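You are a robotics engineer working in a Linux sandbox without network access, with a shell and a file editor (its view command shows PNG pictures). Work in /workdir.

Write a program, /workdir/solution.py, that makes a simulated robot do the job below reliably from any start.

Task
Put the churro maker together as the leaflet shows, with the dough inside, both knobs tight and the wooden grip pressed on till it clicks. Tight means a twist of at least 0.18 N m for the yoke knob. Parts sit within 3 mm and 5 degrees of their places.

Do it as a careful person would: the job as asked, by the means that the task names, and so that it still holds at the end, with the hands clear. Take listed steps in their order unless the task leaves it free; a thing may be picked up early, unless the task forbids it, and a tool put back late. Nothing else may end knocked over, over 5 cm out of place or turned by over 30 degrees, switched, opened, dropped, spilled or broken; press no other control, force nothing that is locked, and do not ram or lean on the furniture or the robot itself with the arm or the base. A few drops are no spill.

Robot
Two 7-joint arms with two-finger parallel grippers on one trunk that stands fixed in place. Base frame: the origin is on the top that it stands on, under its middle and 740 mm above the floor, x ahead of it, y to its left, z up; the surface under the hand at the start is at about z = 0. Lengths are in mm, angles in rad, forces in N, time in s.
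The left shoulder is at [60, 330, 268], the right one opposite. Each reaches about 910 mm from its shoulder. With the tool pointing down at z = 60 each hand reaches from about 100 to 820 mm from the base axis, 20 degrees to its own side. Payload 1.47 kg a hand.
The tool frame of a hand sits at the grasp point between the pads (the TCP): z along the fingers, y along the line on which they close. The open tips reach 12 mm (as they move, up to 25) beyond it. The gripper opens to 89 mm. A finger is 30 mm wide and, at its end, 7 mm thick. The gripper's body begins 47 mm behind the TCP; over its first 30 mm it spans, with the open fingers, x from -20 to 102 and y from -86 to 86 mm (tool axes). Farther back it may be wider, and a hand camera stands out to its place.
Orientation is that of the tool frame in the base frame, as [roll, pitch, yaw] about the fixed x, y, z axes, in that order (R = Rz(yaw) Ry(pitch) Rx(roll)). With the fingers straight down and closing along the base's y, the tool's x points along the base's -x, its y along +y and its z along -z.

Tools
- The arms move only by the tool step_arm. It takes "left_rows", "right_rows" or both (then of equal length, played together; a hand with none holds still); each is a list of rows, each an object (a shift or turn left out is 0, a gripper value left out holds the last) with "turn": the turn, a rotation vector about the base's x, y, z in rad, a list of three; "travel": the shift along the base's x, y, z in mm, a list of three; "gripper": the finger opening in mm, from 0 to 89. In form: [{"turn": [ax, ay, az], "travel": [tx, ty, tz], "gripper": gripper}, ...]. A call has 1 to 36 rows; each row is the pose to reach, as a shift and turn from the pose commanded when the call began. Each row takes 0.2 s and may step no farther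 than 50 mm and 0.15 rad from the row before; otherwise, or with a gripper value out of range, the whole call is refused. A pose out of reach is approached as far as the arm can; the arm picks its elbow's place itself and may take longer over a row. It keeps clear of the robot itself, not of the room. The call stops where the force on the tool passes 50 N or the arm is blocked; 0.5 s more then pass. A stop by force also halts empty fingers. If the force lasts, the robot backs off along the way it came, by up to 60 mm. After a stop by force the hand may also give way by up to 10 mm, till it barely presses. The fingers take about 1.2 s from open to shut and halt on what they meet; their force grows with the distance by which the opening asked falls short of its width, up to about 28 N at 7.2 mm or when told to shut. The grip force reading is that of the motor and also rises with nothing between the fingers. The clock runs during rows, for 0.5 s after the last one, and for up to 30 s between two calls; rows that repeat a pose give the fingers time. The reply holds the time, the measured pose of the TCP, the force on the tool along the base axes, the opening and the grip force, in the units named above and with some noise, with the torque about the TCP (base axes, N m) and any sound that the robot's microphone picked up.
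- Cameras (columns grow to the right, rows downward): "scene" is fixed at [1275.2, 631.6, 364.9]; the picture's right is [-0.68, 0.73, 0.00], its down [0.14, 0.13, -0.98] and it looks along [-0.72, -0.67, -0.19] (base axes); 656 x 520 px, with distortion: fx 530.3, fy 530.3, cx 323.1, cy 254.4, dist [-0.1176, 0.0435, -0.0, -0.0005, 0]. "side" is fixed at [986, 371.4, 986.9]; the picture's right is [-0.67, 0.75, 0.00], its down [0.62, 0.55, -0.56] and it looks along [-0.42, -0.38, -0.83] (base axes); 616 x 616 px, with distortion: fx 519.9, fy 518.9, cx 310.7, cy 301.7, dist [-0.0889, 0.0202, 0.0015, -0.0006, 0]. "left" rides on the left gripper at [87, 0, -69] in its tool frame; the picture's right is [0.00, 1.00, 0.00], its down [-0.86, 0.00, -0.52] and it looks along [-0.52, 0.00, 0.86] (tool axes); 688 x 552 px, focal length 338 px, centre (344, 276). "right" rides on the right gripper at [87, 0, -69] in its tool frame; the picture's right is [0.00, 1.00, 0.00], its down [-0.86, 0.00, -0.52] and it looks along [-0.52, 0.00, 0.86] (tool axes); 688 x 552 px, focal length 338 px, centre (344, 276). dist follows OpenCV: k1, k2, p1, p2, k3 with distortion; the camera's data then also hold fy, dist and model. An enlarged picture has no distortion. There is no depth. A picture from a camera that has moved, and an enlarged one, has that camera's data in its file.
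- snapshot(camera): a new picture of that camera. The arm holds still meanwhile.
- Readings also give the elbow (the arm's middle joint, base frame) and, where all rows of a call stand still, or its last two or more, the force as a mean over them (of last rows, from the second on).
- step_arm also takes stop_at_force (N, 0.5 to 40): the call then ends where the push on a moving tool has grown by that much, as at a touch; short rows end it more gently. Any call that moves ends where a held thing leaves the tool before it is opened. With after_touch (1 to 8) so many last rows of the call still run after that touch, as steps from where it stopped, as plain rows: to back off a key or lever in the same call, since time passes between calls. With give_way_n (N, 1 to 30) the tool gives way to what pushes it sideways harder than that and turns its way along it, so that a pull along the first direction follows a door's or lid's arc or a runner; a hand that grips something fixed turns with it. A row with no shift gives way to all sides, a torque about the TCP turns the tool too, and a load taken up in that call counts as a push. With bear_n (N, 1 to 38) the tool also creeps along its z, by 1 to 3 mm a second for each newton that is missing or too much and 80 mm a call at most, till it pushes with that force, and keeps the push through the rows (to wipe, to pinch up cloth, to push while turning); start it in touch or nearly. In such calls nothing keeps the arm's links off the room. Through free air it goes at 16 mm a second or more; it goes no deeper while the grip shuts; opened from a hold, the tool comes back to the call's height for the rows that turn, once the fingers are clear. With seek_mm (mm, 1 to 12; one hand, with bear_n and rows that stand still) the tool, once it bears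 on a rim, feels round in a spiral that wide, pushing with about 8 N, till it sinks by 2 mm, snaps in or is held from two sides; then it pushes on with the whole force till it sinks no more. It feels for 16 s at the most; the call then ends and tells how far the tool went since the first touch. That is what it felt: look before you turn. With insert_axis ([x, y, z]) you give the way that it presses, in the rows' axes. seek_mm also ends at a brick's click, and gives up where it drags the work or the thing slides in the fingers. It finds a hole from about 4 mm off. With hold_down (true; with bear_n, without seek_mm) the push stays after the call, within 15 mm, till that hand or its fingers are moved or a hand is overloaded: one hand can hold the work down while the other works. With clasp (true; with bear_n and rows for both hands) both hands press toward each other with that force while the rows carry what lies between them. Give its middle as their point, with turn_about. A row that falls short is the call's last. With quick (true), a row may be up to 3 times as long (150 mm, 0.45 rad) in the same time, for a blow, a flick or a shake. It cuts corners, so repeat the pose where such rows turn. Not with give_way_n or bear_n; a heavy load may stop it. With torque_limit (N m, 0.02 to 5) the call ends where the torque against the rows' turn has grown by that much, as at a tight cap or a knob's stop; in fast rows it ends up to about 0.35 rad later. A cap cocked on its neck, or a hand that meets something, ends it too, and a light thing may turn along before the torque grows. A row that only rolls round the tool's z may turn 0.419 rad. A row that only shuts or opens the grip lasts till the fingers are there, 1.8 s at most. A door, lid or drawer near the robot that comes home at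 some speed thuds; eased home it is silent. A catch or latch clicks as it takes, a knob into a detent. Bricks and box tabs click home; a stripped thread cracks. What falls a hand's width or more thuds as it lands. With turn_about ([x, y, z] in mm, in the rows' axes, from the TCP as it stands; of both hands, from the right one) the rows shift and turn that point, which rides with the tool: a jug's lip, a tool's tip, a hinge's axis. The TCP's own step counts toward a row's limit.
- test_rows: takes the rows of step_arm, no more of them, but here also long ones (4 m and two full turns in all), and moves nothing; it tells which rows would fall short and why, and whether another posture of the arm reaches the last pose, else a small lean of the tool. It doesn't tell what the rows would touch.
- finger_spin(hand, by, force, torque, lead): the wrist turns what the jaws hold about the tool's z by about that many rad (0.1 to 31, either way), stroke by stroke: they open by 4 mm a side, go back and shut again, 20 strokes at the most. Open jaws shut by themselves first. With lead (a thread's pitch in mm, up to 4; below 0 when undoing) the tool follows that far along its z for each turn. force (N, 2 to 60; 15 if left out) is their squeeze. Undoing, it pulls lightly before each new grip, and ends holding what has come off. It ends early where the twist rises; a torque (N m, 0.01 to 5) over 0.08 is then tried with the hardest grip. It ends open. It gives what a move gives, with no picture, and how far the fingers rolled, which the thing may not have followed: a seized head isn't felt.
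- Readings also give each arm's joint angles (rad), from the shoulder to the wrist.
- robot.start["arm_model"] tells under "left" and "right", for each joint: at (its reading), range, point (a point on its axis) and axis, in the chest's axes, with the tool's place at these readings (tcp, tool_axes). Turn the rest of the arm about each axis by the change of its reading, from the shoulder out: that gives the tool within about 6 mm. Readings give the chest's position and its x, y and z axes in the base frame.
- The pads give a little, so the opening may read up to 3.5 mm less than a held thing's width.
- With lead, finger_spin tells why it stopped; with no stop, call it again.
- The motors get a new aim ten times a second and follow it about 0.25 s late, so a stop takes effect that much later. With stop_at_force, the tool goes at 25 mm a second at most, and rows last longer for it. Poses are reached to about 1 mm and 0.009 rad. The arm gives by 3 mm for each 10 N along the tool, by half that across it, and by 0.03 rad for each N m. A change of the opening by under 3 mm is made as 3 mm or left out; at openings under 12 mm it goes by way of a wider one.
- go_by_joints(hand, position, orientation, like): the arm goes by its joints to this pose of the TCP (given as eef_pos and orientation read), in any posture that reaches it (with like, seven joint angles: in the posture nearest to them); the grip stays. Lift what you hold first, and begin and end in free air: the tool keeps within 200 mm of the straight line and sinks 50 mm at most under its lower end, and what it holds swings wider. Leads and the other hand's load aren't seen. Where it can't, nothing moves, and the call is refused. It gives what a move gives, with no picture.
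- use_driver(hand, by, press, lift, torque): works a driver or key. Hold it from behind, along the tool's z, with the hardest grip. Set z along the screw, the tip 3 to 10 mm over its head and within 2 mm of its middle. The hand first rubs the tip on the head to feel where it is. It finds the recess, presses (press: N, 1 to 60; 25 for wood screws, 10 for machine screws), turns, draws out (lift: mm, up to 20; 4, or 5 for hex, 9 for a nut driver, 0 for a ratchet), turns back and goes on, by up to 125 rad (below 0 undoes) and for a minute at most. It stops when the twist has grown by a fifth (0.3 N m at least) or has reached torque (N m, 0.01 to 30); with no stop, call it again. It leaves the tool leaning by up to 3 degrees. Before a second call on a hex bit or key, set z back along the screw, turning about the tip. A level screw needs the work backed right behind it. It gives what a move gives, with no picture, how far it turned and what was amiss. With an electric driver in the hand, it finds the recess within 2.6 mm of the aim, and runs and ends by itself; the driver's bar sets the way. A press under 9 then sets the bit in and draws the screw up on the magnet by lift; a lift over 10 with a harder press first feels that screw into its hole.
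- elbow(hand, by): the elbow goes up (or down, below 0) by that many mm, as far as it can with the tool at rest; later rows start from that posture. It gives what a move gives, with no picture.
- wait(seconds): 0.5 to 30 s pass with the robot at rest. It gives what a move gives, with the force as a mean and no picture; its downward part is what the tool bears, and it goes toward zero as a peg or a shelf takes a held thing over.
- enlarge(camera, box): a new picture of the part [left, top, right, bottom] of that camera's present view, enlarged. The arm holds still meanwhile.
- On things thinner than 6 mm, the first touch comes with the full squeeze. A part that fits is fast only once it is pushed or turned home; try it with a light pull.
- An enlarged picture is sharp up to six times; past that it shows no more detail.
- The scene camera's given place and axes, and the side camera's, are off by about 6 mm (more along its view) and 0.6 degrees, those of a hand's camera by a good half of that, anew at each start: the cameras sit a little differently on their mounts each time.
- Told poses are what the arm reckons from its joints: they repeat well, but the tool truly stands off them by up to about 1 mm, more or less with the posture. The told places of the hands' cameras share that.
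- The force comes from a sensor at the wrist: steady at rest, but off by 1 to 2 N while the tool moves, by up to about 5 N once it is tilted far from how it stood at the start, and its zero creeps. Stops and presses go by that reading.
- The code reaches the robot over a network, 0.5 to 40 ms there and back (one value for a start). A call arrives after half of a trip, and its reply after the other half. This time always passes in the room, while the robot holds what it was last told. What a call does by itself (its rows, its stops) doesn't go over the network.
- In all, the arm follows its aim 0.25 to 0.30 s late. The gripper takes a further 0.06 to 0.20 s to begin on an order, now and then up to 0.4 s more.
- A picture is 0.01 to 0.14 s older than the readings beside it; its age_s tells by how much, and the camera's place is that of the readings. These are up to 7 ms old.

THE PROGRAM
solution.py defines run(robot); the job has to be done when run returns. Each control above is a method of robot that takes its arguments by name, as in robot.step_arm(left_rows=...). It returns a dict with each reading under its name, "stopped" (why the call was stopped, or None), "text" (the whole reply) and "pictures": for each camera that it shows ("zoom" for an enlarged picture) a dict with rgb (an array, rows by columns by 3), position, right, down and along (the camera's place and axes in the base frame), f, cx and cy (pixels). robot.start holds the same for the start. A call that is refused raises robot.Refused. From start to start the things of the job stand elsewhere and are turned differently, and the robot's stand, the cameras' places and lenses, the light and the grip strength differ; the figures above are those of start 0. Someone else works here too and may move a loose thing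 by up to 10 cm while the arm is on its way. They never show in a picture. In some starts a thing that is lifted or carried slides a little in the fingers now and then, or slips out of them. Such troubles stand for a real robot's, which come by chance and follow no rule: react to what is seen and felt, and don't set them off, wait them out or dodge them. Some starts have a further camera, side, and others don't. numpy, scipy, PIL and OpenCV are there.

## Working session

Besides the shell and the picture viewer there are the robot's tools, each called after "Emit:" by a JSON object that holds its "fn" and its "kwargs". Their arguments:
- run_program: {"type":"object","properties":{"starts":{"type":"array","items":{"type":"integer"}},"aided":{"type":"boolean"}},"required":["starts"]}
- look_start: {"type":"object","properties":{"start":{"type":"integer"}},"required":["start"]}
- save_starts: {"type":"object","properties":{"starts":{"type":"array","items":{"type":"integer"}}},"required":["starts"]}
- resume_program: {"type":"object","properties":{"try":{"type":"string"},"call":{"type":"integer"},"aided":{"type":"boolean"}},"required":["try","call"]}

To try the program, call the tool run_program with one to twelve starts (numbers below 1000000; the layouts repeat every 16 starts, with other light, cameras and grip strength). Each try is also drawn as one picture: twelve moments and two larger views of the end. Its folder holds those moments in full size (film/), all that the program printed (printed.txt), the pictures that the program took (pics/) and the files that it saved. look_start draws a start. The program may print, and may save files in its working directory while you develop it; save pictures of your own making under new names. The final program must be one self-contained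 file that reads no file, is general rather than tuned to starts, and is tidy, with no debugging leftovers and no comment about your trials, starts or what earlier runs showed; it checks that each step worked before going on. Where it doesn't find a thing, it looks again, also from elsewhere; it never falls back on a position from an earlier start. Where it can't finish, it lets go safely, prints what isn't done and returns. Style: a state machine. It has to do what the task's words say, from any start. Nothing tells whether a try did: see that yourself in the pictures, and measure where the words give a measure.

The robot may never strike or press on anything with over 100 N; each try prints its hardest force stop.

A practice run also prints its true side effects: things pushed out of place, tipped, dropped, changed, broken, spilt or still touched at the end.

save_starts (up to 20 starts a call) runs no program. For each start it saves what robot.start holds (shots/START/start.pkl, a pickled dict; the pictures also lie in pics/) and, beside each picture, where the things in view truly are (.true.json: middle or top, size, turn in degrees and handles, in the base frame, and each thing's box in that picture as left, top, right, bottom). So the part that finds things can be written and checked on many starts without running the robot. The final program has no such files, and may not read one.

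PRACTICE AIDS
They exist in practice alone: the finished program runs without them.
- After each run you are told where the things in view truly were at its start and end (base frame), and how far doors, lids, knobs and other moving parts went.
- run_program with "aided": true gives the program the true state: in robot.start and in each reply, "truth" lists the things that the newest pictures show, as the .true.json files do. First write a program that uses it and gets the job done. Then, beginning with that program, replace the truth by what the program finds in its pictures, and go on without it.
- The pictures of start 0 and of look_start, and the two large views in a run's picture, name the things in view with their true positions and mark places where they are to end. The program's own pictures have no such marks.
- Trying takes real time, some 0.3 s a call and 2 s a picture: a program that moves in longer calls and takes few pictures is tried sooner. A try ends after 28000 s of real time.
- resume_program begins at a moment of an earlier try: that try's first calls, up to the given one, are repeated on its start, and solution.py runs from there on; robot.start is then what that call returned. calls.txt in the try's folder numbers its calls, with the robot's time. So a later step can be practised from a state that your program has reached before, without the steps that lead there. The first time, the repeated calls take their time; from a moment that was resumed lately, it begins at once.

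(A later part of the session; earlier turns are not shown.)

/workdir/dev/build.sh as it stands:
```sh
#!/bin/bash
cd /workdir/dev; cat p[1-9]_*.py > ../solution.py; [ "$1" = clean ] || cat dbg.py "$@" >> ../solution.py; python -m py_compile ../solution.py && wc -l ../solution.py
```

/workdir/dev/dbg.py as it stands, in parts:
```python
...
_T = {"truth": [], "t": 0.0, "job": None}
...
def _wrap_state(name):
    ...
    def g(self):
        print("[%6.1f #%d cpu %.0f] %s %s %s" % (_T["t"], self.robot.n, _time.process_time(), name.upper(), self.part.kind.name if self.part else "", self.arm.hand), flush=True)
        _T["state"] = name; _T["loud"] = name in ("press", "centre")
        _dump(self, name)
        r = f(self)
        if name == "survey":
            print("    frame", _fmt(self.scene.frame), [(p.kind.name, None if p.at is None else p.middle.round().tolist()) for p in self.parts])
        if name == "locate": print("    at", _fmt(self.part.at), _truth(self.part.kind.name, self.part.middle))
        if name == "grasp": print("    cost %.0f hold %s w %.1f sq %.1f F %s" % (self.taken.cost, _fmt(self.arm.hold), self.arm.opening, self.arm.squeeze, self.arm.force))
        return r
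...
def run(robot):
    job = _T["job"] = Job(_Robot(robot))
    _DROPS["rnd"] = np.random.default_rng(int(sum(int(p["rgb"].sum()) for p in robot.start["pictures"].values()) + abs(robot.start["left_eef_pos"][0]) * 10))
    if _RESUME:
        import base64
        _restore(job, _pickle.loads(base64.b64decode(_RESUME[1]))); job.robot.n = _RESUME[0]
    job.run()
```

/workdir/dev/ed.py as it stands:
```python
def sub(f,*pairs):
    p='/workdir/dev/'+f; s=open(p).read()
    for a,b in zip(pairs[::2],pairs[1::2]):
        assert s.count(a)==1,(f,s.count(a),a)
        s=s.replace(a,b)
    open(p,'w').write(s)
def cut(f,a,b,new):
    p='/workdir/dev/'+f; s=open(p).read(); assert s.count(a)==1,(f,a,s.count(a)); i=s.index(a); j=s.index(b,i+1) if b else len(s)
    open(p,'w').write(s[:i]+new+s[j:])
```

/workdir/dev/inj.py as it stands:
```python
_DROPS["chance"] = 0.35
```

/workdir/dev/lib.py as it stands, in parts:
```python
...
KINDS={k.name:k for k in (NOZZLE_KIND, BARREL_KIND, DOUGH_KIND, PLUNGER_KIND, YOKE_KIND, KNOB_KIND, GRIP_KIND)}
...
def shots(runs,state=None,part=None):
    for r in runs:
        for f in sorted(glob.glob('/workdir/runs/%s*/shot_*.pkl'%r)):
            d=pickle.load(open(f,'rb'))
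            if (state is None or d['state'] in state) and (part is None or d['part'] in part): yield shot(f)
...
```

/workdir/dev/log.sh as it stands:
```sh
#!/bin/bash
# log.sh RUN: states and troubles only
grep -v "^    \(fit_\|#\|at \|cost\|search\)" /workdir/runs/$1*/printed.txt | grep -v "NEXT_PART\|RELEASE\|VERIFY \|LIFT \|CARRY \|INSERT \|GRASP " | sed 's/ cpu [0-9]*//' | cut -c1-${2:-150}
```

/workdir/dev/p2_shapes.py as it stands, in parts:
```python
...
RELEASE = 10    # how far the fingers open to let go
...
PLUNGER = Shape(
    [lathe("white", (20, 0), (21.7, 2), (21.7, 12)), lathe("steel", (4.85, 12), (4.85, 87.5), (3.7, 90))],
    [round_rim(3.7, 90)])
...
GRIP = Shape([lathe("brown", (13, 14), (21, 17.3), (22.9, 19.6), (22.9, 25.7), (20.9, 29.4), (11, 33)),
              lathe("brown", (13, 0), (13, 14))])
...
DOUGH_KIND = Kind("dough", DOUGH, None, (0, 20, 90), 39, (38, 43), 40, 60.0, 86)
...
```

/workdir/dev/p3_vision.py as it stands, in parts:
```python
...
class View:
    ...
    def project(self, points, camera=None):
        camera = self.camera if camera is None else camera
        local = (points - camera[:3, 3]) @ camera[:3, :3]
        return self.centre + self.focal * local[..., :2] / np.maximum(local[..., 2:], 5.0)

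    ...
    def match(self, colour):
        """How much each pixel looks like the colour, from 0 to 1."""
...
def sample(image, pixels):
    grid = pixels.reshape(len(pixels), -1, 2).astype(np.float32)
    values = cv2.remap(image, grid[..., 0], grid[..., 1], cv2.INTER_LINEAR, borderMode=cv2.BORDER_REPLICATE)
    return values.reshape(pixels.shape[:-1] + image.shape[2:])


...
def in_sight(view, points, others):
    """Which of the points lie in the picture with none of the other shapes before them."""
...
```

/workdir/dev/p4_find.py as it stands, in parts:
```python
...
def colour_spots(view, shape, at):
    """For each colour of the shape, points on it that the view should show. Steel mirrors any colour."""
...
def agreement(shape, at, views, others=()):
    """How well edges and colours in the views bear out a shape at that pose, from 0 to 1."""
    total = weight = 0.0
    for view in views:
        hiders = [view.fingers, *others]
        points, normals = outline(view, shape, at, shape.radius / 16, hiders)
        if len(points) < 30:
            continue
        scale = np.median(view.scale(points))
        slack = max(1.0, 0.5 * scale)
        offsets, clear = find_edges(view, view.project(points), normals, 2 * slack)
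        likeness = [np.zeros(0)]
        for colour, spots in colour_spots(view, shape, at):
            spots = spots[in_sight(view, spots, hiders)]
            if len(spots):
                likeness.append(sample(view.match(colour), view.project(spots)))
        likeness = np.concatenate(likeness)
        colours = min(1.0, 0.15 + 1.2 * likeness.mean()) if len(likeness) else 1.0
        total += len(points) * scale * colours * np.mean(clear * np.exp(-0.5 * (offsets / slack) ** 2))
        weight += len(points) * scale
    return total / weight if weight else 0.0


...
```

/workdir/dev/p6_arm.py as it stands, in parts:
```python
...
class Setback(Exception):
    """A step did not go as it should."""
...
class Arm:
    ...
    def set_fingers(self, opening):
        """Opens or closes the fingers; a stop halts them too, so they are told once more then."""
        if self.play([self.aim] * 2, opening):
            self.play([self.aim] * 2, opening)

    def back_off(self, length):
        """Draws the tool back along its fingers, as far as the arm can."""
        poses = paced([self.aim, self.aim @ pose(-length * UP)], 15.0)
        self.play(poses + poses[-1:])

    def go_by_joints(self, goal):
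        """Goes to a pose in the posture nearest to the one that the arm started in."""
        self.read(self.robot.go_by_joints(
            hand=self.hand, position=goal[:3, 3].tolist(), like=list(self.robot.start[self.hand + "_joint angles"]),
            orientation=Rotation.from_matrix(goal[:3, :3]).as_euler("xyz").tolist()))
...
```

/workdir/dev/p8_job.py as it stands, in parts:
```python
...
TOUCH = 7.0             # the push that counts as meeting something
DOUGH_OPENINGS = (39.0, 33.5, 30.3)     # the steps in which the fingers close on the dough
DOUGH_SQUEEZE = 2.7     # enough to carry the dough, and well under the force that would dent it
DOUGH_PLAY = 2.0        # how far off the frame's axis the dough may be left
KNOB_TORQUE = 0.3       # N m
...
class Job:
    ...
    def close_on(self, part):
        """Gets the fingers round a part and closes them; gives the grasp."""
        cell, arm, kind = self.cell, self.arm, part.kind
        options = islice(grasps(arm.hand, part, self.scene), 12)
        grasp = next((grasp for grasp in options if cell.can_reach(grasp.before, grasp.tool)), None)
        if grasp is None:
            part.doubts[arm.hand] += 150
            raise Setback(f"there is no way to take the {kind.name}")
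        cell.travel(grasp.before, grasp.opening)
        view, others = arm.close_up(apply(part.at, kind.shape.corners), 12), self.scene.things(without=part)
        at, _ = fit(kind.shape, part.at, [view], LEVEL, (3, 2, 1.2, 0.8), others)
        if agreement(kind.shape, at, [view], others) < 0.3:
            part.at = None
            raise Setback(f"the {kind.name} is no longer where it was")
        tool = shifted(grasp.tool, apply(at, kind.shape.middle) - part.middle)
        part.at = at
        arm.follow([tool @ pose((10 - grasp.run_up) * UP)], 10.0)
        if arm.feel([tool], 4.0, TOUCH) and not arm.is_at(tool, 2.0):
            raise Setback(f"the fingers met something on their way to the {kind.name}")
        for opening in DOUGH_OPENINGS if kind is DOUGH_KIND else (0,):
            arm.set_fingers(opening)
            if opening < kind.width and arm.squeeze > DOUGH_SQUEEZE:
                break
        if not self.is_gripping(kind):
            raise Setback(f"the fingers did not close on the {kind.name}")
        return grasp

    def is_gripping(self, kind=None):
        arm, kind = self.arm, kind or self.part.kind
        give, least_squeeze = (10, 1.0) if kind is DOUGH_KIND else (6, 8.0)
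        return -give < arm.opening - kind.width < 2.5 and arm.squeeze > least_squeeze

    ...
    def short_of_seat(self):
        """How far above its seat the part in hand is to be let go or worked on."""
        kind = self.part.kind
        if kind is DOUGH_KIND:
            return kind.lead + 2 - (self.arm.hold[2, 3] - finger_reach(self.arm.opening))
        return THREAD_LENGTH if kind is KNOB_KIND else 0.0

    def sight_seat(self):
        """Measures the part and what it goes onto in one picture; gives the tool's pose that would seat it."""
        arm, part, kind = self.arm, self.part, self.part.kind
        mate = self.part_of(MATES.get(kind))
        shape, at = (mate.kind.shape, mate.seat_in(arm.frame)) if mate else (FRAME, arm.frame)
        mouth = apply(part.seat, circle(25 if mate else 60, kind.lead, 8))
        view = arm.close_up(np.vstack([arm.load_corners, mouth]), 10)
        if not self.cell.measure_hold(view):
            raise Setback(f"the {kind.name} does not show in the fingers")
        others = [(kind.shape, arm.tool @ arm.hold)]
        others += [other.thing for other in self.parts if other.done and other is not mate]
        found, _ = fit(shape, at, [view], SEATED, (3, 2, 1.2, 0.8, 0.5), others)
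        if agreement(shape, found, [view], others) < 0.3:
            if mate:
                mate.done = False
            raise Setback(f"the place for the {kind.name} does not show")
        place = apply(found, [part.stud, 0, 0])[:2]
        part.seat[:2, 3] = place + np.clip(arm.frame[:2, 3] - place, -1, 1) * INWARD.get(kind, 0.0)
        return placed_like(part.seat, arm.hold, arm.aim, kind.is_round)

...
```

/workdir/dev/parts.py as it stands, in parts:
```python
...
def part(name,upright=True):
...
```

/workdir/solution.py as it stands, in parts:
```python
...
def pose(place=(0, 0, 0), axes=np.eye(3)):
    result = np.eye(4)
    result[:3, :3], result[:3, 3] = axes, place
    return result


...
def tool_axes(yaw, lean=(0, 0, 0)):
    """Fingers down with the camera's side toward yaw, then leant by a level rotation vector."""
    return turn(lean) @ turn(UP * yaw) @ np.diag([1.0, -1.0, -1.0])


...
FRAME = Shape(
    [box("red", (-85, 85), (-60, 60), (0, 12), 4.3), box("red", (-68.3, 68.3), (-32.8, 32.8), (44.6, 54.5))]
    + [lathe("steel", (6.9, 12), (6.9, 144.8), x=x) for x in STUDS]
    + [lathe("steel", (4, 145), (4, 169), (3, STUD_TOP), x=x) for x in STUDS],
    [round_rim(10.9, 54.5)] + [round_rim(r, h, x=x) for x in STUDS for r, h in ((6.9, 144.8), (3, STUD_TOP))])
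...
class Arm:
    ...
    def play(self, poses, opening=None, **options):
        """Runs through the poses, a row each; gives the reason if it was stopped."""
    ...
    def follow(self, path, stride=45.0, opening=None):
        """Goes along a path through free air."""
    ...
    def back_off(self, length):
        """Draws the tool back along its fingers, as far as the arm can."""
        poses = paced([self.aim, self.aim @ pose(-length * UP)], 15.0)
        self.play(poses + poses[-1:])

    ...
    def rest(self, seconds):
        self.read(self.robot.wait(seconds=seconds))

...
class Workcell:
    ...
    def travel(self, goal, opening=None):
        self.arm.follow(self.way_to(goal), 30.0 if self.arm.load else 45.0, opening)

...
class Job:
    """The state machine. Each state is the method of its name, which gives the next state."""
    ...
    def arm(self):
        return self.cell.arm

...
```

Emit:
{"fn": "run_program", "kwargs": {"starts": [82,86,91,93], "aided": true}}

```text
start 82: the program ran to its end; ended at 48 s after 39 calls; force stops 0; side effects: none; picture: runs/030_start82/film.png
truly, at the start (base frame, mm): star nozzle middle [734.0, -81.0, 34.0], turned 78.0 degrees; dough barrel middle [868.0, -26.0, 55.0], turned 34.0 degrees; roll of dough middle [614.0, 65.0, 41.0], turned 29.0 degrees; plunger middle [325.0, -177.0, 57.0], turned 58.0 degrees; yoke bar middle [310.0, 50.0, 30.0], turned -180.0 degrees; yoke knob middle [253.0, 2.0, 23.0], turned -24.0 degrees; yoke knob middle [241.0, -132.0, 23.0], turned -141.0 degrees; plunger grip middle [165.0, -146.0, 29.0], turned -169.0 degrees; churro maker frame middle [510.0, -55.0, 98.0], turned -180.0 degrees; churro work board middle [510.0, -25.0, 19.0], turned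 -180.0 degrees
truly, at the end (base frame, mm): star nozzle middle [734.0, -81.0, 34.0], turned 78.0 degrees; dough barrel middle [868.0, -26.0, 55.0], turned 34.0 degrees; roll of dough middle [613.0, 65.0, 41.0], turned 30.0 degrees; plunger middle [325.0, -177.0, 57.0], turned 58.0 degrees; yoke bar middle [310.0, 50.0, 30.0], turned -180.0 degrees; yoke knob middle [253.0, 2.0, 23.0], turned -24.0 degrees; yoke knob middle [241.0, -132.0, 23.0], turned -141.0 degrees; plunger grip middle [165.0, -146.0, 29.0], turned -169.0 degrees; churro maker frame middle [510.0, -55.0, 98.0], turned -180.0 degrees; churro work board middle [510.0, -25.0, 19.0], turned -180.0 degrees
air        dt 3.8 w 54.8 sq 0.0 Fz 0.0 
ask 39.0   dt 1.3 w 38.9 sq 0.2 Fz 0.1 
  rest     dt 1.1 w 38.9 sq 0.0 Fz 0.1 
ask 33.5   dt 1.1 w 32.7 sq 0.0 Fz 0.0 
  rest     dt 1.0 w 32.7 sq 0.1 Fz 0.1 
ask 32.0   dt 0.9 w 32.7 sq 0.2 Fz 0.1 
  rest     dt 1.0 w 32.7 sq 0.1 Fz 0.1 
ask 30.3   dt 1.0 w 30.0 sq 0.1 Fz 0.0 
  rest     dt 1.0 w 30.0 sq 0.0 Fz 0.1 
ask 55.0   dt 1.3 w 54.8 sq 0.0 Fz 0.0 
  rest     dt 1.0 w 54.8 sq 0.1 Fz 0.0 
dough      dt 1.9 w 54.8 sq 0.0 Fz -0.2 
ask 39.0   dt 1.4 w 38.9 sq 0.1 Fz 0.0 
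  rest     dt 1.0 w 38.9 sq 0.0 Fz -0.1 
  rest     dt 1.0 w 38.9 sq 0.0 Fz -0.2 
  rest     dt 1.0 w 38.9 sq 0.1 Fz -0.2 
ask 33.5   dt 1.9 w 35.6 sq 6.9 Fz -0.2 STOP
  rest     dt 1.0 w 42.9 sq 0.6 Fz -0.1 
  rest     dt 1.0 w 34.0 sq 5.1 Fz 0.4 
  rest     dt 1.0 w 35.9 sq 0.8 Fz -0.1 
ask 33.5   dt 1.4 w 37.5 sq 1.0 Fz -0.3 
  rest     dt 1.1 w 39.2 sq 0.0 Fz -0.6 
ask 49.0   dt 1.1 w 49.7 sq 0.0 Fz -0.2 
  rest     dt 1.0 w 49.7 sq 0.1 Fz -0.3 
ask 43.0   dt 1.1 w 42.4 sq 0.1 Fz -0.2 
  rest     dt 1.0 w 42.4 sq 0.1 Fz -0.2 
  rest     dt 1.0 w 42.4 sq 0.0 Fz -0.2 
ask 40.0   dt 1.0 w 39.7 sq 0.0 Fz -0.2 
  rest     dt 1.0 w 39.7 sq 0.0 Fz -0.2 
  rest     dt 1.0 w 39.7 sq 0.0 Fz -0.3 
ask 37.0   dt 0.9 w 36.7 sq 1.1 Fz 0.0 
  rest     dt 1.0 w 36.7 sq 0.5 Fz 0.0 
  rest     dt 1.0 w 36.7 sq 0.9 Fz -0.1 
ask 34.0   dt 1.7 w 40.0 sq 1.3 Fz -0.3 STOP
  rest     dt 1.0 w 34.8 sq 2.9 Fz 0.1 
  rest     dt 1.1 w 34.8 sq 2.6 Fz 0.1 
ask 49.0   dt 1.3 w 48.3 sq 0.2 Fz -0.4 
  rest     dt 1.0 w 48.3 sq 0.0 Fz -0.2

start 86: the program ran to its end; ended at 49 s after 39 calls; force stops 0; side effects: none; picture: runs/030_start86/film.png
truly, at the start (base frame, mm): star nozzle middle [687.0, -148.0, 34.0], turned 103.0 degrees; dough barrel middle [789.0, -83.0, 55.0], turned 87.0 degrees; roll of dough middle [573.0, 91.0, 41.0], turned 80.0 degrees; plunger middle [442.0, -162.0, 57.0], turned -88.0 degrees; yoke bar middle [310.0, 50.0, 30.0], turned -180.0 degrees; yoke knob middle [190.0, -183.0, 23.0], turned 155.0 degrees; yoke knob middle [146.0, -45.0, 23.0], turned -3.0 degrees; plunger grip middle [363.0, -43.0, 29.0], turned -104.0 degrees; churro maker frame middle [510.0, -55.0, 98.0], turned -180.0 degrees; churro work board middle [510.0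, -25.0, 19.0], turned -180.0 degrees; leaflet middle [749.0, -330.0, 133.0], turned 179.0 degrees
truly, at the end (base frame, mm): star nozzle middle [687.0, -148.0, 34.0], turned 103.0 degrees; dough barrel middle [789.0, -83.0, 55.0], turned 87.0 degrees; roll of dough middle [572.0, 91.0, 41.0], turned 78.0 degrees; plunger middle [442.0, -162.0, 57.0], turned -88.0 degrees; yoke bar middle [310.0, 50.0, 30.0], turned -180.0 degrees; yoke knob middle [190.0, -183.0, 23.0], turned 155.0 degrees; yoke knob middle [146.0, -45.0, 23.0], turned -3.0 degrees; plunger grip middle [363.0, -43.0, 29.0], turned -104.0 degrees; churro work board middle [510.0, -25.0, 19.0], turned -180.0 degrees; churro maker frame middle [510.0, -55.0, 98.0], turned -180.0 degrees; leaflet middle [749.0, -330.0, 133.0], turned 179.0 degrees
air        dt 3.9 w 54.9 sq 0.1 Fz -0.1 
ask 39.0   dt 1.3 w 38.8 sq 0.1 Fz -0.1 
  rest     dt 1.1 w 38.8 sq 0.1 Fz 0.0 
ask 33.5   dt 1.1 w 32.9 sq 0.0 Fz -0.1 
  rest     dt 1.1 w 32.9 sq 0.1 Fz -0.1 
ask 32.0   dt 0.9 w 32.9 sq 0.1 Fz 0.1 
  rest     dt 1.1 w 32.9 sq 0.0 Fz 0.0 
ask 30.3   dt 0.9 w 30.1 sq 0.0 Fz 0.0 
  rest     dt 1.1 w 30.1 sq 0.0 Fz -0.1 
ask 55.0   dt 1.6 w 54.9 sq 0.1 Fz 0.0 
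  rest     dt 1.0 w 54.9 sq 0.1 Fz 0.1 
dough      dt 2.0 w 54.9 sq 0.0 Fz -0.3 
ask 39.0   dt 1.3 w 38.8 sq 0.0 Fz 0.1 
  rest     dt 1.1 w 38.8 sq 0.6 Fz 0.2 
  rest     dt 1.0 w 38.8 sq 0.2 Fz 0.1 
  rest     dt 1.0 w 38.8 sq 0.4 Fz 0.1 
ask 33.5   dt 1.4 w 32.5 sq 5.8 Fz 1.9 
  rest     dt 1.0 w 32.5 sq 6.1 Fz 2.0 
  rest     dt 1.0 w 32.5 sq 6.0 Fz 2.0 
  rest     dt 1.0 w 32.5 sq 5.5 Fz 2.1 
ask 33.5   dt 1.0 w 32.5 sq 5.7 Fz 2.3 
  rest     dt 1.0 w 32.5 sq 6.0 Fz 2.2 
ask 49.0   dt 1.4 w 49.3 sq 0.2 Fz -0.1 
  rest     dt 1.1 w 49.3 sq 0.1 Fz 0.1 
ask 43.0   dt 1.1 w 43.0 sq 0.1 Fz 0.0 
  rest     dt 1.1 w 43.0 sq 0.2 Fz -0.1 
  rest     dt 1.0 w 43.0 sq 0.0 Fz -0.1 
ask 40.0   dt 1.0 w 39.9 sq 0.0 Fz -0.1 
  rest     dt 1.0 w 39.9 sq 0.0 Fz -0.1 
  rest     dt 1.0 w 39.9 sq 0.1 Fz -0.2 
ask 37.0   dt 1.7 w 36.8 sq 0.2 Fz -0.4 STOP
  rest     dt 1.0 w 37.1 sq 0.7 Fz -0.6 
  rest     dt 1.0 w 37.1 sq 0.9 Fz -0.6 
ask 34.0   dt 1.8 w 36.8 sq 0.1 Fz -0.2 STOP
  rest     dt 1.0 w 34.3 sq 1.7 Fz 0.3 
  rest     dt 1.0 w 34.3 sq 0.9 Fz 0.4 
ask 49.0   dt 1.4 w 49.3 sq 0.1 Fz -0.2 
  rest     dt 1.0 w 49.3 sq 0.0 Fz -0.2

start 91: the program ran to its end; ended at 48 s after 39 calls; force stops 0; side effects: none; picture: runs/030_start91/film.png
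truly, at the start (base frame, mm): star nozzle middle [675.0, -159.0, 34.0], turned -24.0 degrees; dough barrel middle [698.0, 7.0, 55.0], turned -77.0 degrees; roll of dough middle [609.0, 119.0, 41.0], turned -124.0 degrees; plunger middle [366.0, -63.0, 57.0], turned -39.0 degrees; yoke bar middle [310.0, 50.0, 30.0], turned -180.0 degrees; yoke knob middle [236.0, -63.0, 23.0], turned -71.0 degrees; yoke knob middle [149.0, -66.0, 23.0], turned -32.0 degrees; plunger grip middle [272.0, -136.0, 29.0], turned -160.0 degrees; churro maker frame middle [510.0, -55.0, 98.0], turned -180.0 degrees; churro work board middle [510.0, -25.0, 19.0], turned -180.0 degrees
truly, at the end (base frame, mm): star nozzle middle [675.0, -159.0, 34.0], turned -24.0 degrees; dough barrel middle [698.0, 7.0, 55.0], turned -77.0 degrees; roll of dough middle [609.0, 119.0, 41.0], turned -124.0 degrees; plunger middle [366.0, -63.0, 57.0], turned -39.0 degrees; yoke bar middle [310.0, 50.0, 30.0], turned -180.0 degrees; yoke knob middle [236.0, -63.0, 23.0], turned -71.0 degrees; yoke knob middle [149.0, -66.0, 23.0], turned -32.0 degrees; plunger grip middle [272.0, -136.0, 29.0], turned -160.0 degrees; churro work board middle [510.0, -25.0, 19.0], turned -180.0 degrees; churro maker frame middle [510.0, -55.0, 98.0], turned -180.0 degrees
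air        dt 3.9 w 54.8 sq 0.2 Fz 0.0 
ask 39.0   dt 1.3 w 38.9 sq 0.0 Fz 0.1 
  rest     dt 1.0 w 38.9 sq 0.0 Fz 0.1 
ask 33.5   dt 1.2 w 32.9 sq 0.0 Fz 0.1 
  rest     dt 1.0 w 32.9 sq 0.0 Fz 0.1 
ask 32.0   dt 1.0 w 32.9 sq 0.1 Fz -0.1 
  rest     dt 1.0 w 32.9 sq 0.0 Fz 0.1 
ask 30.3   dt 1.6 w 30.0 sq 0.2 Fz 0.1 
  rest     dt 1.0 w 30.0 sq 0.0 Fz 0.0 
ask 55.0   dt 1.6 w 54.8 sq 0.0 Fz 0.0 
  rest     dt 1.0 w 54.8 sq 0.0 Fz 0.1 
dough      dt 2.0 w 54.8 sq 0.0 Fz -0.1 
ask 39.0   dt 1.3 w 38.9 sq 0.2 Fz -0.2 
  rest     dt 1.1 w 38.9 sq 0.0 Fz -0.1 
  rest     dt 1.0 w 38.9 sq 0.1 Fz -0.3 
  rest     dt 1.0 w 38.9 sq 0.0 Fz -0.2 
ask 33.5   dt 1.9 w 29.2 sq 15.2 Fz 0.7 
  rest     dt 1.1 w 34.0 sq 5.1 Fz 0.0 
  rest     dt 1.0 w 42.0 sq 0.6 Fz 0.0 
  rest     dt 1.0 w 31.9 sq 0.1 Fz -0.1 
ask 33.5   dt 0.5 w 35.5 sq 3.7 Fz 0.1 STOP
  rest     dt 1.1 w 34.0 sq 1.4 Fz 0.0 
ask 49.0   dt 1.3 w 49.2 sq 0.1 Fz 0.0 
  rest     dt 1.1 w 49.2 sq 0.2 Fz -0.1 
ask 43.0   dt 1.3 w 43.2 sq 0.1 Fz 0.0 
  rest     dt 1.1 w 43.2 sq 0.0 Fz 0.1 
  rest     dt 1.0 w 43.2 sq 0.1 Fz 0.0 
ask 40.0   dt 1.0 w 40.0 sq 0.1 Fz 0.0 
  rest     dt 1.0 w 40.0 sq 0.0 Fz 0.1 
  rest     dt 1.0 w 40.0 sq 0.0 Fz 0.0 
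ask 37.0   dt 1.0 w 37.2 sq 0.0 Fz -0.1 
  rest     dt 1.0 w 37.2 sq 0.1 Fz 0.0 
  rest     dt 1.0 w 37.2 sq 0.1 Fz 0.1 
ask 34.0   dt 1.0 w 34.0 sq 2.8 Fz 0.7 
  rest     dt 1.0 w 34.0 sq 2.6 Fz 1.0 
  rest     dt 1.1 w 34.0 sq 2.5 Fz 1.0 
ask 49.0   dt 1.3 w 48.8 sq 0.1 Fz 0.1 
  rest     dt 1.1 w 48.8 sq 0.0 Fz 0.1

start 93: the program ran to its end; ended at 48 s after 39 calls; force stops 0; side effects: none; picture: runs/030_start93/film.png
truly, at the start (base frame, mm): star nozzle middle [649.0, -167.0, 34.0], turned 104.0 degrees; dough barrel middle [820.0, -24.0, 55.0], turned -83.0 degrees; roll of dough middle [502.0, 60.0, 41.0], turned 170.0 degrees; plunger middle [322.0, -63.0, 57.0], turned -29.0 degrees; yoke bar middle [310.0, 50.0, 30.0], turned -180.0 degrees; yoke knob middle [208.0, -79.0, 23.0], turned -90.0 degrees; yoke knob middle [113.0, -80.0, 23.0], turned -86.0 degrees; plunger grip middle [194.0, -168.0, 29.0], turned 157.0 degrees; churro maker frame middle [510.0, -55.0, 98.0], turned -180.0 degrees; churro work board middle [510.0, -25.0, 19.0], turned -180.0 degrees; leaflet middle [825.0, -335.0, 133.0], turned -179.0 degrees
truly, at the end (base frame, mm): star nozzle middle [649.0, -167.0, 34.0], turned 104.0 degrees; dough barrel middle [820.0, -24.0, 55.0], turned -83.0 degrees; roll of dough middle [502.0, 59.0, 41.0], turned 168.0 degrees; plunger middle [322.0, -63.0, 57.0], turned -29.0 degrees; yoke bar middle [310.0, 50.0, 30.0], turned -180.0 degrees; yoke knob middle [208.0, -79.0, 23.0], turned -90.0 degrees; yoke knob middle [113.0, -80.0, 23.0], turned -86.0 degrees; plunger grip middle [194.0, -168.0, 29.0], turned 157.0 degrees; churro maker frame middle [510.0, -55.0, 98.0], turned -180.0 degrees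; churro work board middle [510.0, -25.0, 19.0], turned -180.0 degrees; leaflet middle [825.0, -335.0, 133.0], turned -179.0 degrees
air        dt 3.9 w 54.8 sq 0.1 Fz 0.1 
ask 39.0   dt 1.3 w 38.8 sq 0.1 Fz 0.0 
  rest     dt 1.1 w 38.8 sq 0.0 Fz 0.1 
ask 33.5   dt 1.1 w 32.8 sq 0.0 Fz 0.0 
  rest     dt 1.1 w 32.8 sq 0.0 Fz 0.1 
ask 32.0   dt 0.9 w 32.8 sq 0.1 Fz -0.1 
  rest     dt 1.1 w 32.8 sq 0.1 Fz 0.0 
ask 30.3   dt 0.9 w 30.0 sq 0.1 Fz 0.0 
  rest     dt 1.1 w 30.0 sq 0.1 Fz 0.1 
ask 55.0   dt 1.5 w 54.8 sq 0.1 Fz 0.0 
  rest     dt 1.1 w 54.8 sq 0.0 Fz 0.2 
dough      dt 1.9 w 54.8 sq 0.0 Fz -0.1 
ask 39.0   dt 1.4 w 38.8 sq 0.0 Fz 0.1 
  rest     dt 1.0 w 38.8 sq 0.1 Fz -0.1 
  rest     dt 1.1 w 38.8 sq 0.0 Fz 0.0 
  rest     dt 1.0 w 38.8 sq 0.0 Fz 0.1 
ask 33.5   dt 1.4 w 34.4 sq 3.2 Fz 0.8 
  rest     dt 1.0 w 34.4 sq 3.6 Fz 0.5 
  rest     dt 1.0 w 34.4 sq 3.2 Fz 0.5 
  rest     dt 1.0 w 34.4 sq 3.1 Fz 0.4 
ask 33.5   dt 1.0 w 34.4 sq 3.5 Fz 0.6 
  rest     dt 1.0 w 34.4 sq 3.4 Fz 0.4 
ask 49.0   dt 1.4 w 49.2 sq 0.1 Fz -0.1 
  rest     dt 1.1 w 49.2 sq 0.1 Fz 0.0 
ask 43.0   dt 1.1 w 43.2 sq 0.1 Fz 0.1 
  rest     dt 1.1 w 43.2 sq 0.1 Fz 0.0 
  rest     dt 1.0 w 43.2 sq 0.0 Fz 0.0 
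ask 40.0   dt 1.0 w 40.0 sq 0.0 Fz 0.1 
  rest     dt 1.0 w 40.0 sq 0.1 Fz 0.1 
  rest     dt 1.0 w 40.0 sq 0.1 Fz 0.0 
ask 37.0   dt 1.0 w 34.4 sq 14.4 Fz 0.4 
  rest     dt 1.0 w 37.6 sq 0.5 Fz -0.1 
  rest     dt 1.0 w 37.2 sq 0.7 Fz -0.1 
ask 34.0   dt 1.7 w 37.2 sq 0.1 Fz 0.2 STOP
  rest     dt 1.0 w 34.4 sq 2.0 Fz 0.3 
  rest     dt 1.0 w 34.4 sq 2.6 Fz 0.2 
ask 49.0   dt 1.4 w 49.2 sq 0.0 Fz 0.0 
  rest     dt 1.1 w 49.2 sq 0.2 Fz -0.1
```

```bash
cd /workdir/dev; cat > exp.py <<'E'


def run(robot):
    job = Job(robot); cell = job.cell; arm = cell.arm
    T = {t["name"]: np.array(t["centre"]) for t in robot.start["truth"]}
    cell.scene.fixtures.append((FRAME, pose([*T["churro maker frame"][:2], 12])))
    d = T["roll of dough"]; axes = tool_axes(-np.pi / 2)
    cell.travel(pose([d[0], d[1], 130], axes), 55); goal = pose([d[0], d[1], 74], axes)
    arm.follow([goal], 10.0)
    V = [(39, 35.5), (40.5, 37.5, 34.5), (38, 35), (35,), (41, 37.8, 34.7), (39, 36, 33)]
    out = {v: [] for v in V}
    for cycle in range(4):
        for v in V:
            low, n = 99, 0
            for o in v:
                arm.play([arm.aim] * 2, o); low = min(low, arm.opening)
                for k in range(5):
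                    w = arm.opening; arm.rest(0.5); low = min(low, arm.opening)
                    if abs(w - arm.opening) < 0.25: break
                    n += 1
            out[v].append("%d/%.0f>%.1f,%.1f" % (n, low, arm.opening, arm.squeeze))
            arm.play([goal] * 2, 49); arm.play([goal] * 2, 49)
    for v in V: print(v, *out[v])
    arm.back_off(60)
E
cat p[1-9]_*.py exp.py > ../solution.py; python -m py_compile ../solution.py
```

```text
(no output)
```

Emit:
{"fn": "run_program", "kwargs": {"starts": [82,86,91,93], "aided": true}}

```text
start 82: the program ran to its end; ended at 200 s after 184 calls; force stops 0; side effects: none; picture: runs/031_start82/film.png
truly, at the start (base frame, mm): star nozzle middle [734.0, -81.0, 34.0], turned 78.0 degrees; dough barrel middle [868.0, -26.0, 55.0], turned 34.0 degrees; roll of dough middle [614.0, 65.0, 41.0], turned 29.0 degrees; plunger middle [325.0, -177.0, 57.0], turned 58.0 degrees; yoke bar middle [310.0, 50.0, 30.0], turned -180.0 degrees; yoke knob middle [253.0, 2.0, 23.0], turned -24.0 degrees; yoke knob middle [241.0, -132.0, 23.0], turned -141.0 degrees; plunger grip middle [165.0, -146.0, 29.0], turned -169.0 degrees; churro maker frame middle [510.0, -55.0, 98.0], turned -180.0 degrees; churro work board middle [510.0, -25.0, 19.0], turned -180.0 degrees
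truly, at the end (base frame, mm): star nozzle middle [734.0, -81.0, 34.0], turned 78.0 degrees; dough barrel middle [868.0, -26.0, 55.0], turned 34.0 degrees; roll of dough middle [614.0, 65.0, 41.0], turned 34.0 degrees; plunger middle [325.0, -177.0, 57.0], turned 58.0 degrees; yoke bar middle [310.0, 50.0, 30.0], turned -180.0 degrees; yoke knob middle [253.0, 2.0, 23.0], turned -24.0 degrees; yoke knob middle [241.0, -132.0, 23.0], turned -141.0 degrees; plunger grip middle [165.0, -146.0, 29.0], turned -169.0 degrees; churro maker frame middle [510.0, -55.0, 98.0], turned -180.0 degrees; churro work board middle [510.0, -25.0, 19.0], turned -180.0 degrees
(39, 35.5) 2/36>36.5,1.8 0/36>35.6,0.7 0/36>35.6,1.1 0/36>35.6,1.4
(40.5, 37.5, 34.5) 3/33>35.6,3.6 1/34>34.3,3.0 1/34>34.3,2.2 0/34>34.3,2.9
(38, 35) 1/35>35.1,2.6 0/35>34.8,2.0 0/35>35.1,1.8 1/34>34.3,2.3
(35,) 1/35>35.1,3.3 0/35>35.1,1.4 0/34>34.3,2.5 0/35>35.1,1.5
(41, 37.8, 34.7) 0/36>35.6,2.9 0/35>34.8,2.5 0/35>35.1,1.2 1/34>34.3,2.5
(39, 36, 33) 4/30>33.2,3.8 2/33>33.2,7.0 0/34>33.5,4.1 5/32>34.3,4.8

start 86: the program ran to its end; ended at 197 s after 178 calls; force stops 0; side effects: none; picture: runs/031_start86/film.png
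truly, at the start (base frame, mm): star nozzle middle [687.0, -148.0, 34.0], turned 103.0 degrees; dough barrel middle [789.0, -83.0, 55.0], turned 87.0 degrees; roll of dough middle [573.0, 91.0, 41.0], turned 80.0 degrees; plunger middle [442.0, -162.0, 57.0], turned -88.0 degrees; yoke bar middle [310.0, 50.0, 30.0], turned -180.0 degrees; yoke knob middle [190.0, -183.0, 23.0], turned 155.0 degrees; yoke knob middle [146.0, -45.0, 23.0], turned -3.0 degrees; plunger grip middle [363.0, -43.0, 29.0], turned -104.0 degrees; churro maker frame middle [510.0, -55.0, 98.0], turned -180.0 degrees; churro work board middle [510.0, -25.0, 19.0], turned -180.0 degrees; leaflet middle [749.0, -330.0, 133.0], turned 179.0 degrees
truly, at the end (base frame, mm): star nozzle middle [687.0, -148.0, 34.0], turned 103.0 degrees; dough barrel middle [789.0, -83.0, 55.0], turned 87.0 degrees; roll of dough middle [572.0, 90.0, 41.0], turned 78.0 degrees; plunger middle [442.0, -162.0, 57.0], turned -88.0 degrees; yoke bar middle [310.0, 50.0, 30.0], turned -180.0 degrees; yoke knob middle [190.0, -183.0, 23.0], turned 155.0 degrees; yoke knob middle [146.0, -45.0, 23.0], turned -3.0 degrees; plunger grip middle [363.0, -43.0, 29.0], turned -104.0 degrees; churro work board middle [510.0, -25.0, 19.0], turned -180.0 degrees; churro maker frame middle [510.0, -55.0, 98.0], turned -180.0 degrees; leaflet middle [749.0, -330.0, 133.0], turned 179.0 degrees
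(39, 35.5) 0/36>35.7,1.8 0/36>35.7,1.0 2/36>36.4,0.8 0/36>35.7,1.0
(40.5, 37.5, 34.5) 2/35>35.3,0.8 3/34>33.9,1.8 0/35>34.6,0.8 0/34>33.9,1.9
(38, 35) 0/34>34.3,1.6 0/34>34.3,2.2 0/35>34.6,0.9 0/35>35.3,1.4
(35,) 0/35>35.3,1.3 1/34>34.3,1.5 1/35>35.7,0.9 1/35>35.7,1.0
(41, 37.8, 34.7) 1/34>34.3,2.0 0/35>34.6,2.2 0/35>34.6,1.1 0/35>34.6,0.2
(39, 36, 33) 2/33>33.2,3.2 1/33>33.2,2.8 0/32>32.5,3.6 1/34>33.6,1.2

start 91: the program ran to its end; ended at 193 s after 174 calls; force stops 0; side effects: none; picture: runs/031_start91/film.png
truly, at the start (base frame, mm): star nozzle middle [675.0, -159.0, 34.0], turned -24.0 degrees; dough barrel middle [698.0, 7.0, 55.0], turned -77.0 degrees; roll of dough middle [609.0, 119.0, 41.0], turned -124.0 degrees; plunger middle [366.0, -63.0, 57.0], turned -39.0 degrees; yoke bar middle [310.0, 50.0, 30.0], turned -180.0 degrees; yoke knob middle [236.0, -63.0, 23.0], turned -71.0 degrees; yoke knob middle [149.0, -66.0, 23.0], turned -32.0 degrees; plunger grip middle [272.0, -136.0, 29.0], turned -160.0 degrees; churro maker frame middle [510.0, -55.0, 98.0], turned -180.0 degrees; churro work board middle [510.0, -25.0, 19.0], turned -180.0 degrees
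truly, at the end (base frame, mm): star nozzle middle [675.0, -159.0, 34.0], turned -24.0 degrees; dough barrel middle [698.0, 7.0, 55.0], turned -77.0 degrees; roll of dough middle [609.0, 120.0, 41.0], turned -124.0 degrees; plunger middle [366.0, -63.0, 57.0], turned -39.0 degrees; yoke bar middle [310.0, 50.0, 30.0], turned -180.0 degrees; yoke knob middle [236.0, -63.0, 23.0], turned -71.0 degrees; yoke knob middle [149.0, -66.0, 23.0], turned -32.0 degrees; plunger grip middle [272.0, -136.0, 29.0], turned -160.0 degrees; churro work board middle [510.0, -25.0, 19.0], turned -180.0 degrees; churro maker frame middle [510.0, -55.0, 98.0], turned -180.0 degrees
(39, 35.5) 4/35>35.5,2.2 0/36>36.0,1.0 0/35>35.2,2.4 1/34>36.4,0.6
(40.5, 37.5, 34.5) 0/35>35.2,1.7 1/35>34.8,1.9 0/34>34.4,3.4 0/34>34.4,3.6
(38, 35) 0/35>34.8,2.2 1/35>35.2,2.5 0/35>35.2,1.8 0/35>34.8,2.5
(35,) 0/36>35.5,2.2 0/35>35.2,2.5 0/35>35.2,2.2 0/35>35.2,1.7
(41, 37.8, 34.7) 0/35>34.8,2.6 1/34>34.4,2.9 2/35>35.2,1.7 0/35>34.8,2.8
(39, 36, 33) 0/34>33.6,3.7 0/34>33.6,3.1 0/34>34.0,4.3 1/33>33.1,3.6

start 93: the program ran to its end; ended at 176 s after 163 calls; force stops 0; side effects: none; picture: runs/031_start93/film.png
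truly, at the start (base frame, mm): star nozzle middle [649.0, -167.0, 34.0], turned 104.0 degrees; dough barrel middle [820.0, -24.0, 55.0], turned -83.0 degrees; roll of dough middle [502.0, 60.0, 41.0], turned 170.0 degrees; plunger middle [322.0, -63.0, 57.0], turned -29.0 degrees; yoke bar middle [310.0, 50.0, 30.0], turned -180.0 degrees; yoke knob middle [208.0, -79.0, 23.0], turned -90.0 degrees; yoke knob middle [113.0, -80.0, 23.0], turned -86.0 degrees; plunger grip middle [194.0, -168.0, 29.0], turned 157.0 degrees; churro maker frame middle [510.0, -55.0, 98.0], turned -180.0 degrees; churro work board middle [510.0, -25.0, 19.0], turned -180.0 degrees; leaflet middle [825.0, -335.0, 133.0], turned -179.0 degrees
truly, at the end (base frame, mm): star nozzle middle [649.0, -167.0, 34.0], turned 104.0 degrees; dough barrel middle [820.0, -24.0, 55.0], turned -83.0 degrees; roll of dough middle [596.0, 55.0, 41.0], turned 169.0 degrees; plunger middle [322.0, -63.0, 57.0], turned -29.0 degrees; yoke bar middle [310.0, 50.0, 30.0], turned -180.0 degrees; yoke knob middle [208.0, -79.0, 23.0], turned -90.0 degrees; yoke knob middle [113.0, -80.0, 23.0], turned -86.0 degrees; plunger grip middle [194.0, -168.0, 29.0], turned 157.0 degrees; churro maker frame middle [510.0, -55.0, 98.0], turned -180.0 degrees; churro work board middle [510.0, -25.0, 19.0], turned -180.0 degrees; leaflet middle [825.0, -335.0, 133.0], turned -179.0 degrees
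(39, 35.5) 0/36>36.0,0.1 0/36>36.0,0.0 0/36>36.0,0.2 0/35>34.8,0.0
(40.5, 37.5, 34.5) 0/34>34.0,0.1 0/34>34.0,0.1 0/34>34.0,0.1 0/34>34.0,0.0
(38, 35) 0/35>34.8,0.1 0/35>34.8,0.1 0/35>34.8,0.1 0/35>34.8,0.1
(35,) 0/35>34.8,0.1 0/35>34.8,0.2 0/35>34.8,0.0 0/35>34.8,0.1
(41, 37.8, 34.7) 0/35>34.8,0.0 0/35>34.8,0.0 0/35>34.8,0.1 0/35>34.8,0.1
(39, 36, 33) 0/33>32.8,0.0 0/33>32.8,0.1 0/33>32.8,0.1 0/33>32.8,0.0
```

```bash
cd /workdir/dev; cat > x.py <<'E'
from ed import *
sub('p8_job.py','''DOUGH_OPENINGS = (39.0, 33.5, 30.3)     # the steps in which the fingers close on the dough
DOUGH_SQUEEZE = 2.7     # enough to carry the dough, and well under the force that would dent it
''','''DOUGH_SQUEEZE = 2.0     # enough to carry the dough, and well under the force that would dent it
''','''        for opening in DOUGH_OPENINGS if kind is DOUGH_KIND else (0,):
            arm.set_fingers(opening)
            if opening < kind.width and arm.squeeze > DOUGH_SQUEEZE:
                break
''','''        if kind is DOUGH_KIND:
            self.close_softly()
        else:
            arm.set_fingers(0)
''','''    def is_gripping(self, kind=None):
''','''    def close_softly(self):
        """Takes the dough anew, a little tighter each time, till the fingers rest on it with a light squeeze."""
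        arm, depth = self.arm, 4.3
        for _ in range(6):
            arm.set_fingers(DOUGH_KIND.width - depth)
            if arm.settle_fingers():
                if arm.squeeze > DOUGH_SQUEEZE or depth > 6.5:
                    return
                depth += 1.2
            arm.set_fingers(DOUGH_KIND.width + RELEASE)

    def is_gripping(self, kind=None):
''','(10, 1.0) if kind','(10, 0.5) if kind',
'''            if mate:
                mate.done = False
            raise Setback(f"the place for the {kind.name} does not show")
''','''            if mate is self.parts[self.parts.index(part) - 1]:
                mate.done = False
                raise Setback(f"the {mate.kind.name} does not show in its place")
            found = at      # it is held in by later parts, so it stands where it was measured
''')
cut('p6_arm.py','        """Opens or closes the fingers;','    def back_off','''        self.play([self.aim] * 2, opening)

    def settle_fingers(self):
        """Waits for the fingers to stand still, since they may hunt on something soft; tells whether they do."""
        for _ in range(4):
            opening, squeeze = self.opening, self.squeeze
            self.rest(0.5)
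            if abs(self.opening - opening) < 0.25 and abs(self.squeeze - squeeze) < 1.5:
                return True
        return False

''')
sub('dbg.py','''print("[%6.1f #%d cpu %.0f] %s %s %s" % (_T["t"], self.robot.n, _time.process_time(), name.upper(), self.part.kind.name if self.part else "", self.arm.hand), flush=True)''',
'''print("[%6.1f #%d cpu %.0f] %s %s %s %s" % (_T["t"], self.robot.n, _time.process_time(), name.upper(), self.part.kind.name if self.part else "", self.arm.hand, np.round(self.arm.reply[self.arm.hand + "_joint angles"], 1) if name in ("locate", "recover") else ""), flush=True)''',
'''_T["loud"] = name in ("press", "centre")''','''_T["loud"] = name in ("centre",) or (name == "grasp" and self.part.kind is DOUGH_KIND)''',
'''    job.run()
''','''    job.run()
    print("\\n" * 1700)
''')
E
python x.py
cat > x.py <<'E'
from lib import *
for s in shots(['029_start83'],['insert'],['grip']):
    v=s['view']; at=pose([510.1,-53.6,130]); others=[(GRIP,v.tool@s['hold'])]+[(KINDS[n].shape,a) for n,a,d in s['parts'] if d and n!='plunger']
    for c,sp in colour_spots(v,PLUNGER,at):
        k=in_sight(v,sp,[v.fingers,*others]); print(c,len(sp),k.sum(),sample(v.match(c),v.project(sp[k])))
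E
python x.py; for r in 81 95; do grep -B3 -A9 "^SET_DOWN:\|^CARRY:" ../runs/029_start$r/printed.txt | grep -v "fit_" | cut -c1-190; done | head -70
```

```text
white 33 1 [0.00064896]
    #67 step_arm p [474.4, 118.5, 75.3] F [-0.1, 0.1, 0.0] T [0.02, -0.01, -0.01] w 32.0 sq 1.2 ['stopped in row 24 (right hand): the held thing left the tool; the commanded pose is now the 
SET_DOWN: stopped in row 24 (right hand): the held thing left the tool; the commanded pose is now the measured one
[ 180.8 #67 cpu 109] RECOVER nozzle right
[ 191.3 #71 cpu 109] NEXT_PART nozzle right
[ 191.3 #71 cpu 109] LOCATE nozzle right
    search nozzle [(0.73, [434.0, 53.0, 33.0], 46), (0.73, [434.0, 53.0, 33.0], 46), (0.68, [434.0, 53.0, 33.0], 46)]
    search nozzle [(0.77, [434.0, 53.0, 33.0], 46), (0.77, [434.0, 53.0, 33.0], 46), (0.4, [436.0, 47.0, 34.0], 180)]
    at [444.2  65.5  17.8] tilt 46.0 yaw -130  | true err [ 1.1 -0.5 -0. ] tilt 45
[ 212.5 #85 cpu 124] GRASP nozzle right
    #90 step_arm p [432.1, 50.8, 45.9] F [0.0, 0.1, -0.1] T [0.02, -0.01, 0.01] w 73.6 sq 0.0 []
    #69 step_arm p [688.2, -9.0, 195.9] F [-0.7, -0.1, -0.1] T [0.02, -0.09, -0.01] w 3.2 sq 1.4 ['heard: thud', 'stopped in row 9 (right hand): the held thing left the tool; the commanded p
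SET_DOWN: stopped in row 9 (right hand): the held thing left the tool; the commanded pose is now the measured one
[ 165.3 #69 cpu 98] RECOVER barrel right
[ 175.4 #73 cpu 98] NEXT_PART barrel right
[ 175.4 #73 cpu 98] LOCATE barrel right
    search barrel [(0.79, [733.0, -44.0, 54.0], 0), (0.45, [725.0, -36.0, 59.0], 17), (0.44, [725.0, -37.0, 59.0], 17)]
    search barrel [(0.86, [733.0, -43.0, 54.0], 0), (0.47, [736.0, -55.0, 59.0], 17), (0.46, [731.0, -55.0, 59.0], 17)]
    at [733.3 -43.5  11.7] tilt 0.0 yaw -1  | true err [ 0.3  0.5 -1.1] tilt 0
[ 215.9 #87 cpu 127] GRASP barrel right
    #92 step_arm p [732.0, -44.2, 76.6] F [-0.3, -0.3, -0.1] T [0.05, -0.04, 0.01] w 66.5 sq 0.1 []
--
[ 267.7 #116 cpu 136] LIFT barrel right
[ 269.1 #117 cpu 136] CARRY barrel right
    #119 step_arm p [483.7, 78.3, 202.0] F [-0.2, 0.3, 0.2] T [-0.05, -0.02, 0.0] w 6.5 sq 1.8 ['stopped in row 5 (right hand): the held thing left the tool; the commanded pose is now the me
CARRY: stopped in row 5 (right hand): the held thing left the tool; the commanded pose is now the measured one
[ 270.6 #119 cpu 136] RECOVER barrel right
[ 280.6 #123 cpu 136] NEXT_PART barrel right
[ 280.6 #123 cpu 136] LOCATE barrel right
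    search barrel [(0.84, [482.0, 89.0, 54.0], 0), (0.51, [542.0, -132.0, 37.0], 90), (0.48, [538.0, -132.0, 37.0], 90)]
    search barrel [(0.86, [482.0, 89.0, 54.0], 0), (0.45, [488.0, 80.0, 59.0], 17), (0.43, [490.0, 82.0, 59.0], 17)]
    at [482.3  89.5  11.7] tilt 0.0 yaw -0  | true err [ 0.3  0.5 -1.2] tilt 0
[ 322.6 #137 cpu 168] GRASP barrel right
    #142 step_arm p [481.5, 88.8, 84.8] F [-0.5, 0.7, -0.2] T [-0.1, -0.08, 0.0] w 66.5 sq 0.0 []
```

```bash
cd /workdir/dev; python - <<'E'
from ed import *
sub('p4_find.py','if len(likeness) else 1.0\n        total','if len(likeness) > 4 else 1.0\n        total')
E
sed -i 's#^grep -v "^    #grep . /workdir/runs/$1*/printed.txt | grep -v "^    #; s# /workdir/runs/$1\*/printed.txt | grep -v "NEXT# | grep -v "NEXT#' log.sh; cat log.sh; ./log.sh 029_start82 | head -3; ./build.sh inj.py
```

```text
#!/bin/bash
# log.sh RUN: states and troubles only
grep . /workdir/runs/$1*/printed.txt | grep -v "^    \(fit_\|#\|at \|cost\|search\)" | grep -v "NEXT_PART\|RELEASE\|VERIFY \|LIFT \|CARRY \|INSERT \|GRASP " | sed 's/ cpu [0-9]*//' | cut -c1-${2:-150}
[   0.0 #0] SURVEY nozzle left
    frame [510.2 -54.8  12. ] tilt 0.0 yaw 0 [('nozzle', [735.0, -83.0, 36.0]), ('barrel', [869.0, -25.0, 54.0]), ('dough', [614.0, 65.0, 41.0]), ('pl
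[  95.6 #25] LOCATE nozzle left
2007 ../solution.py
```

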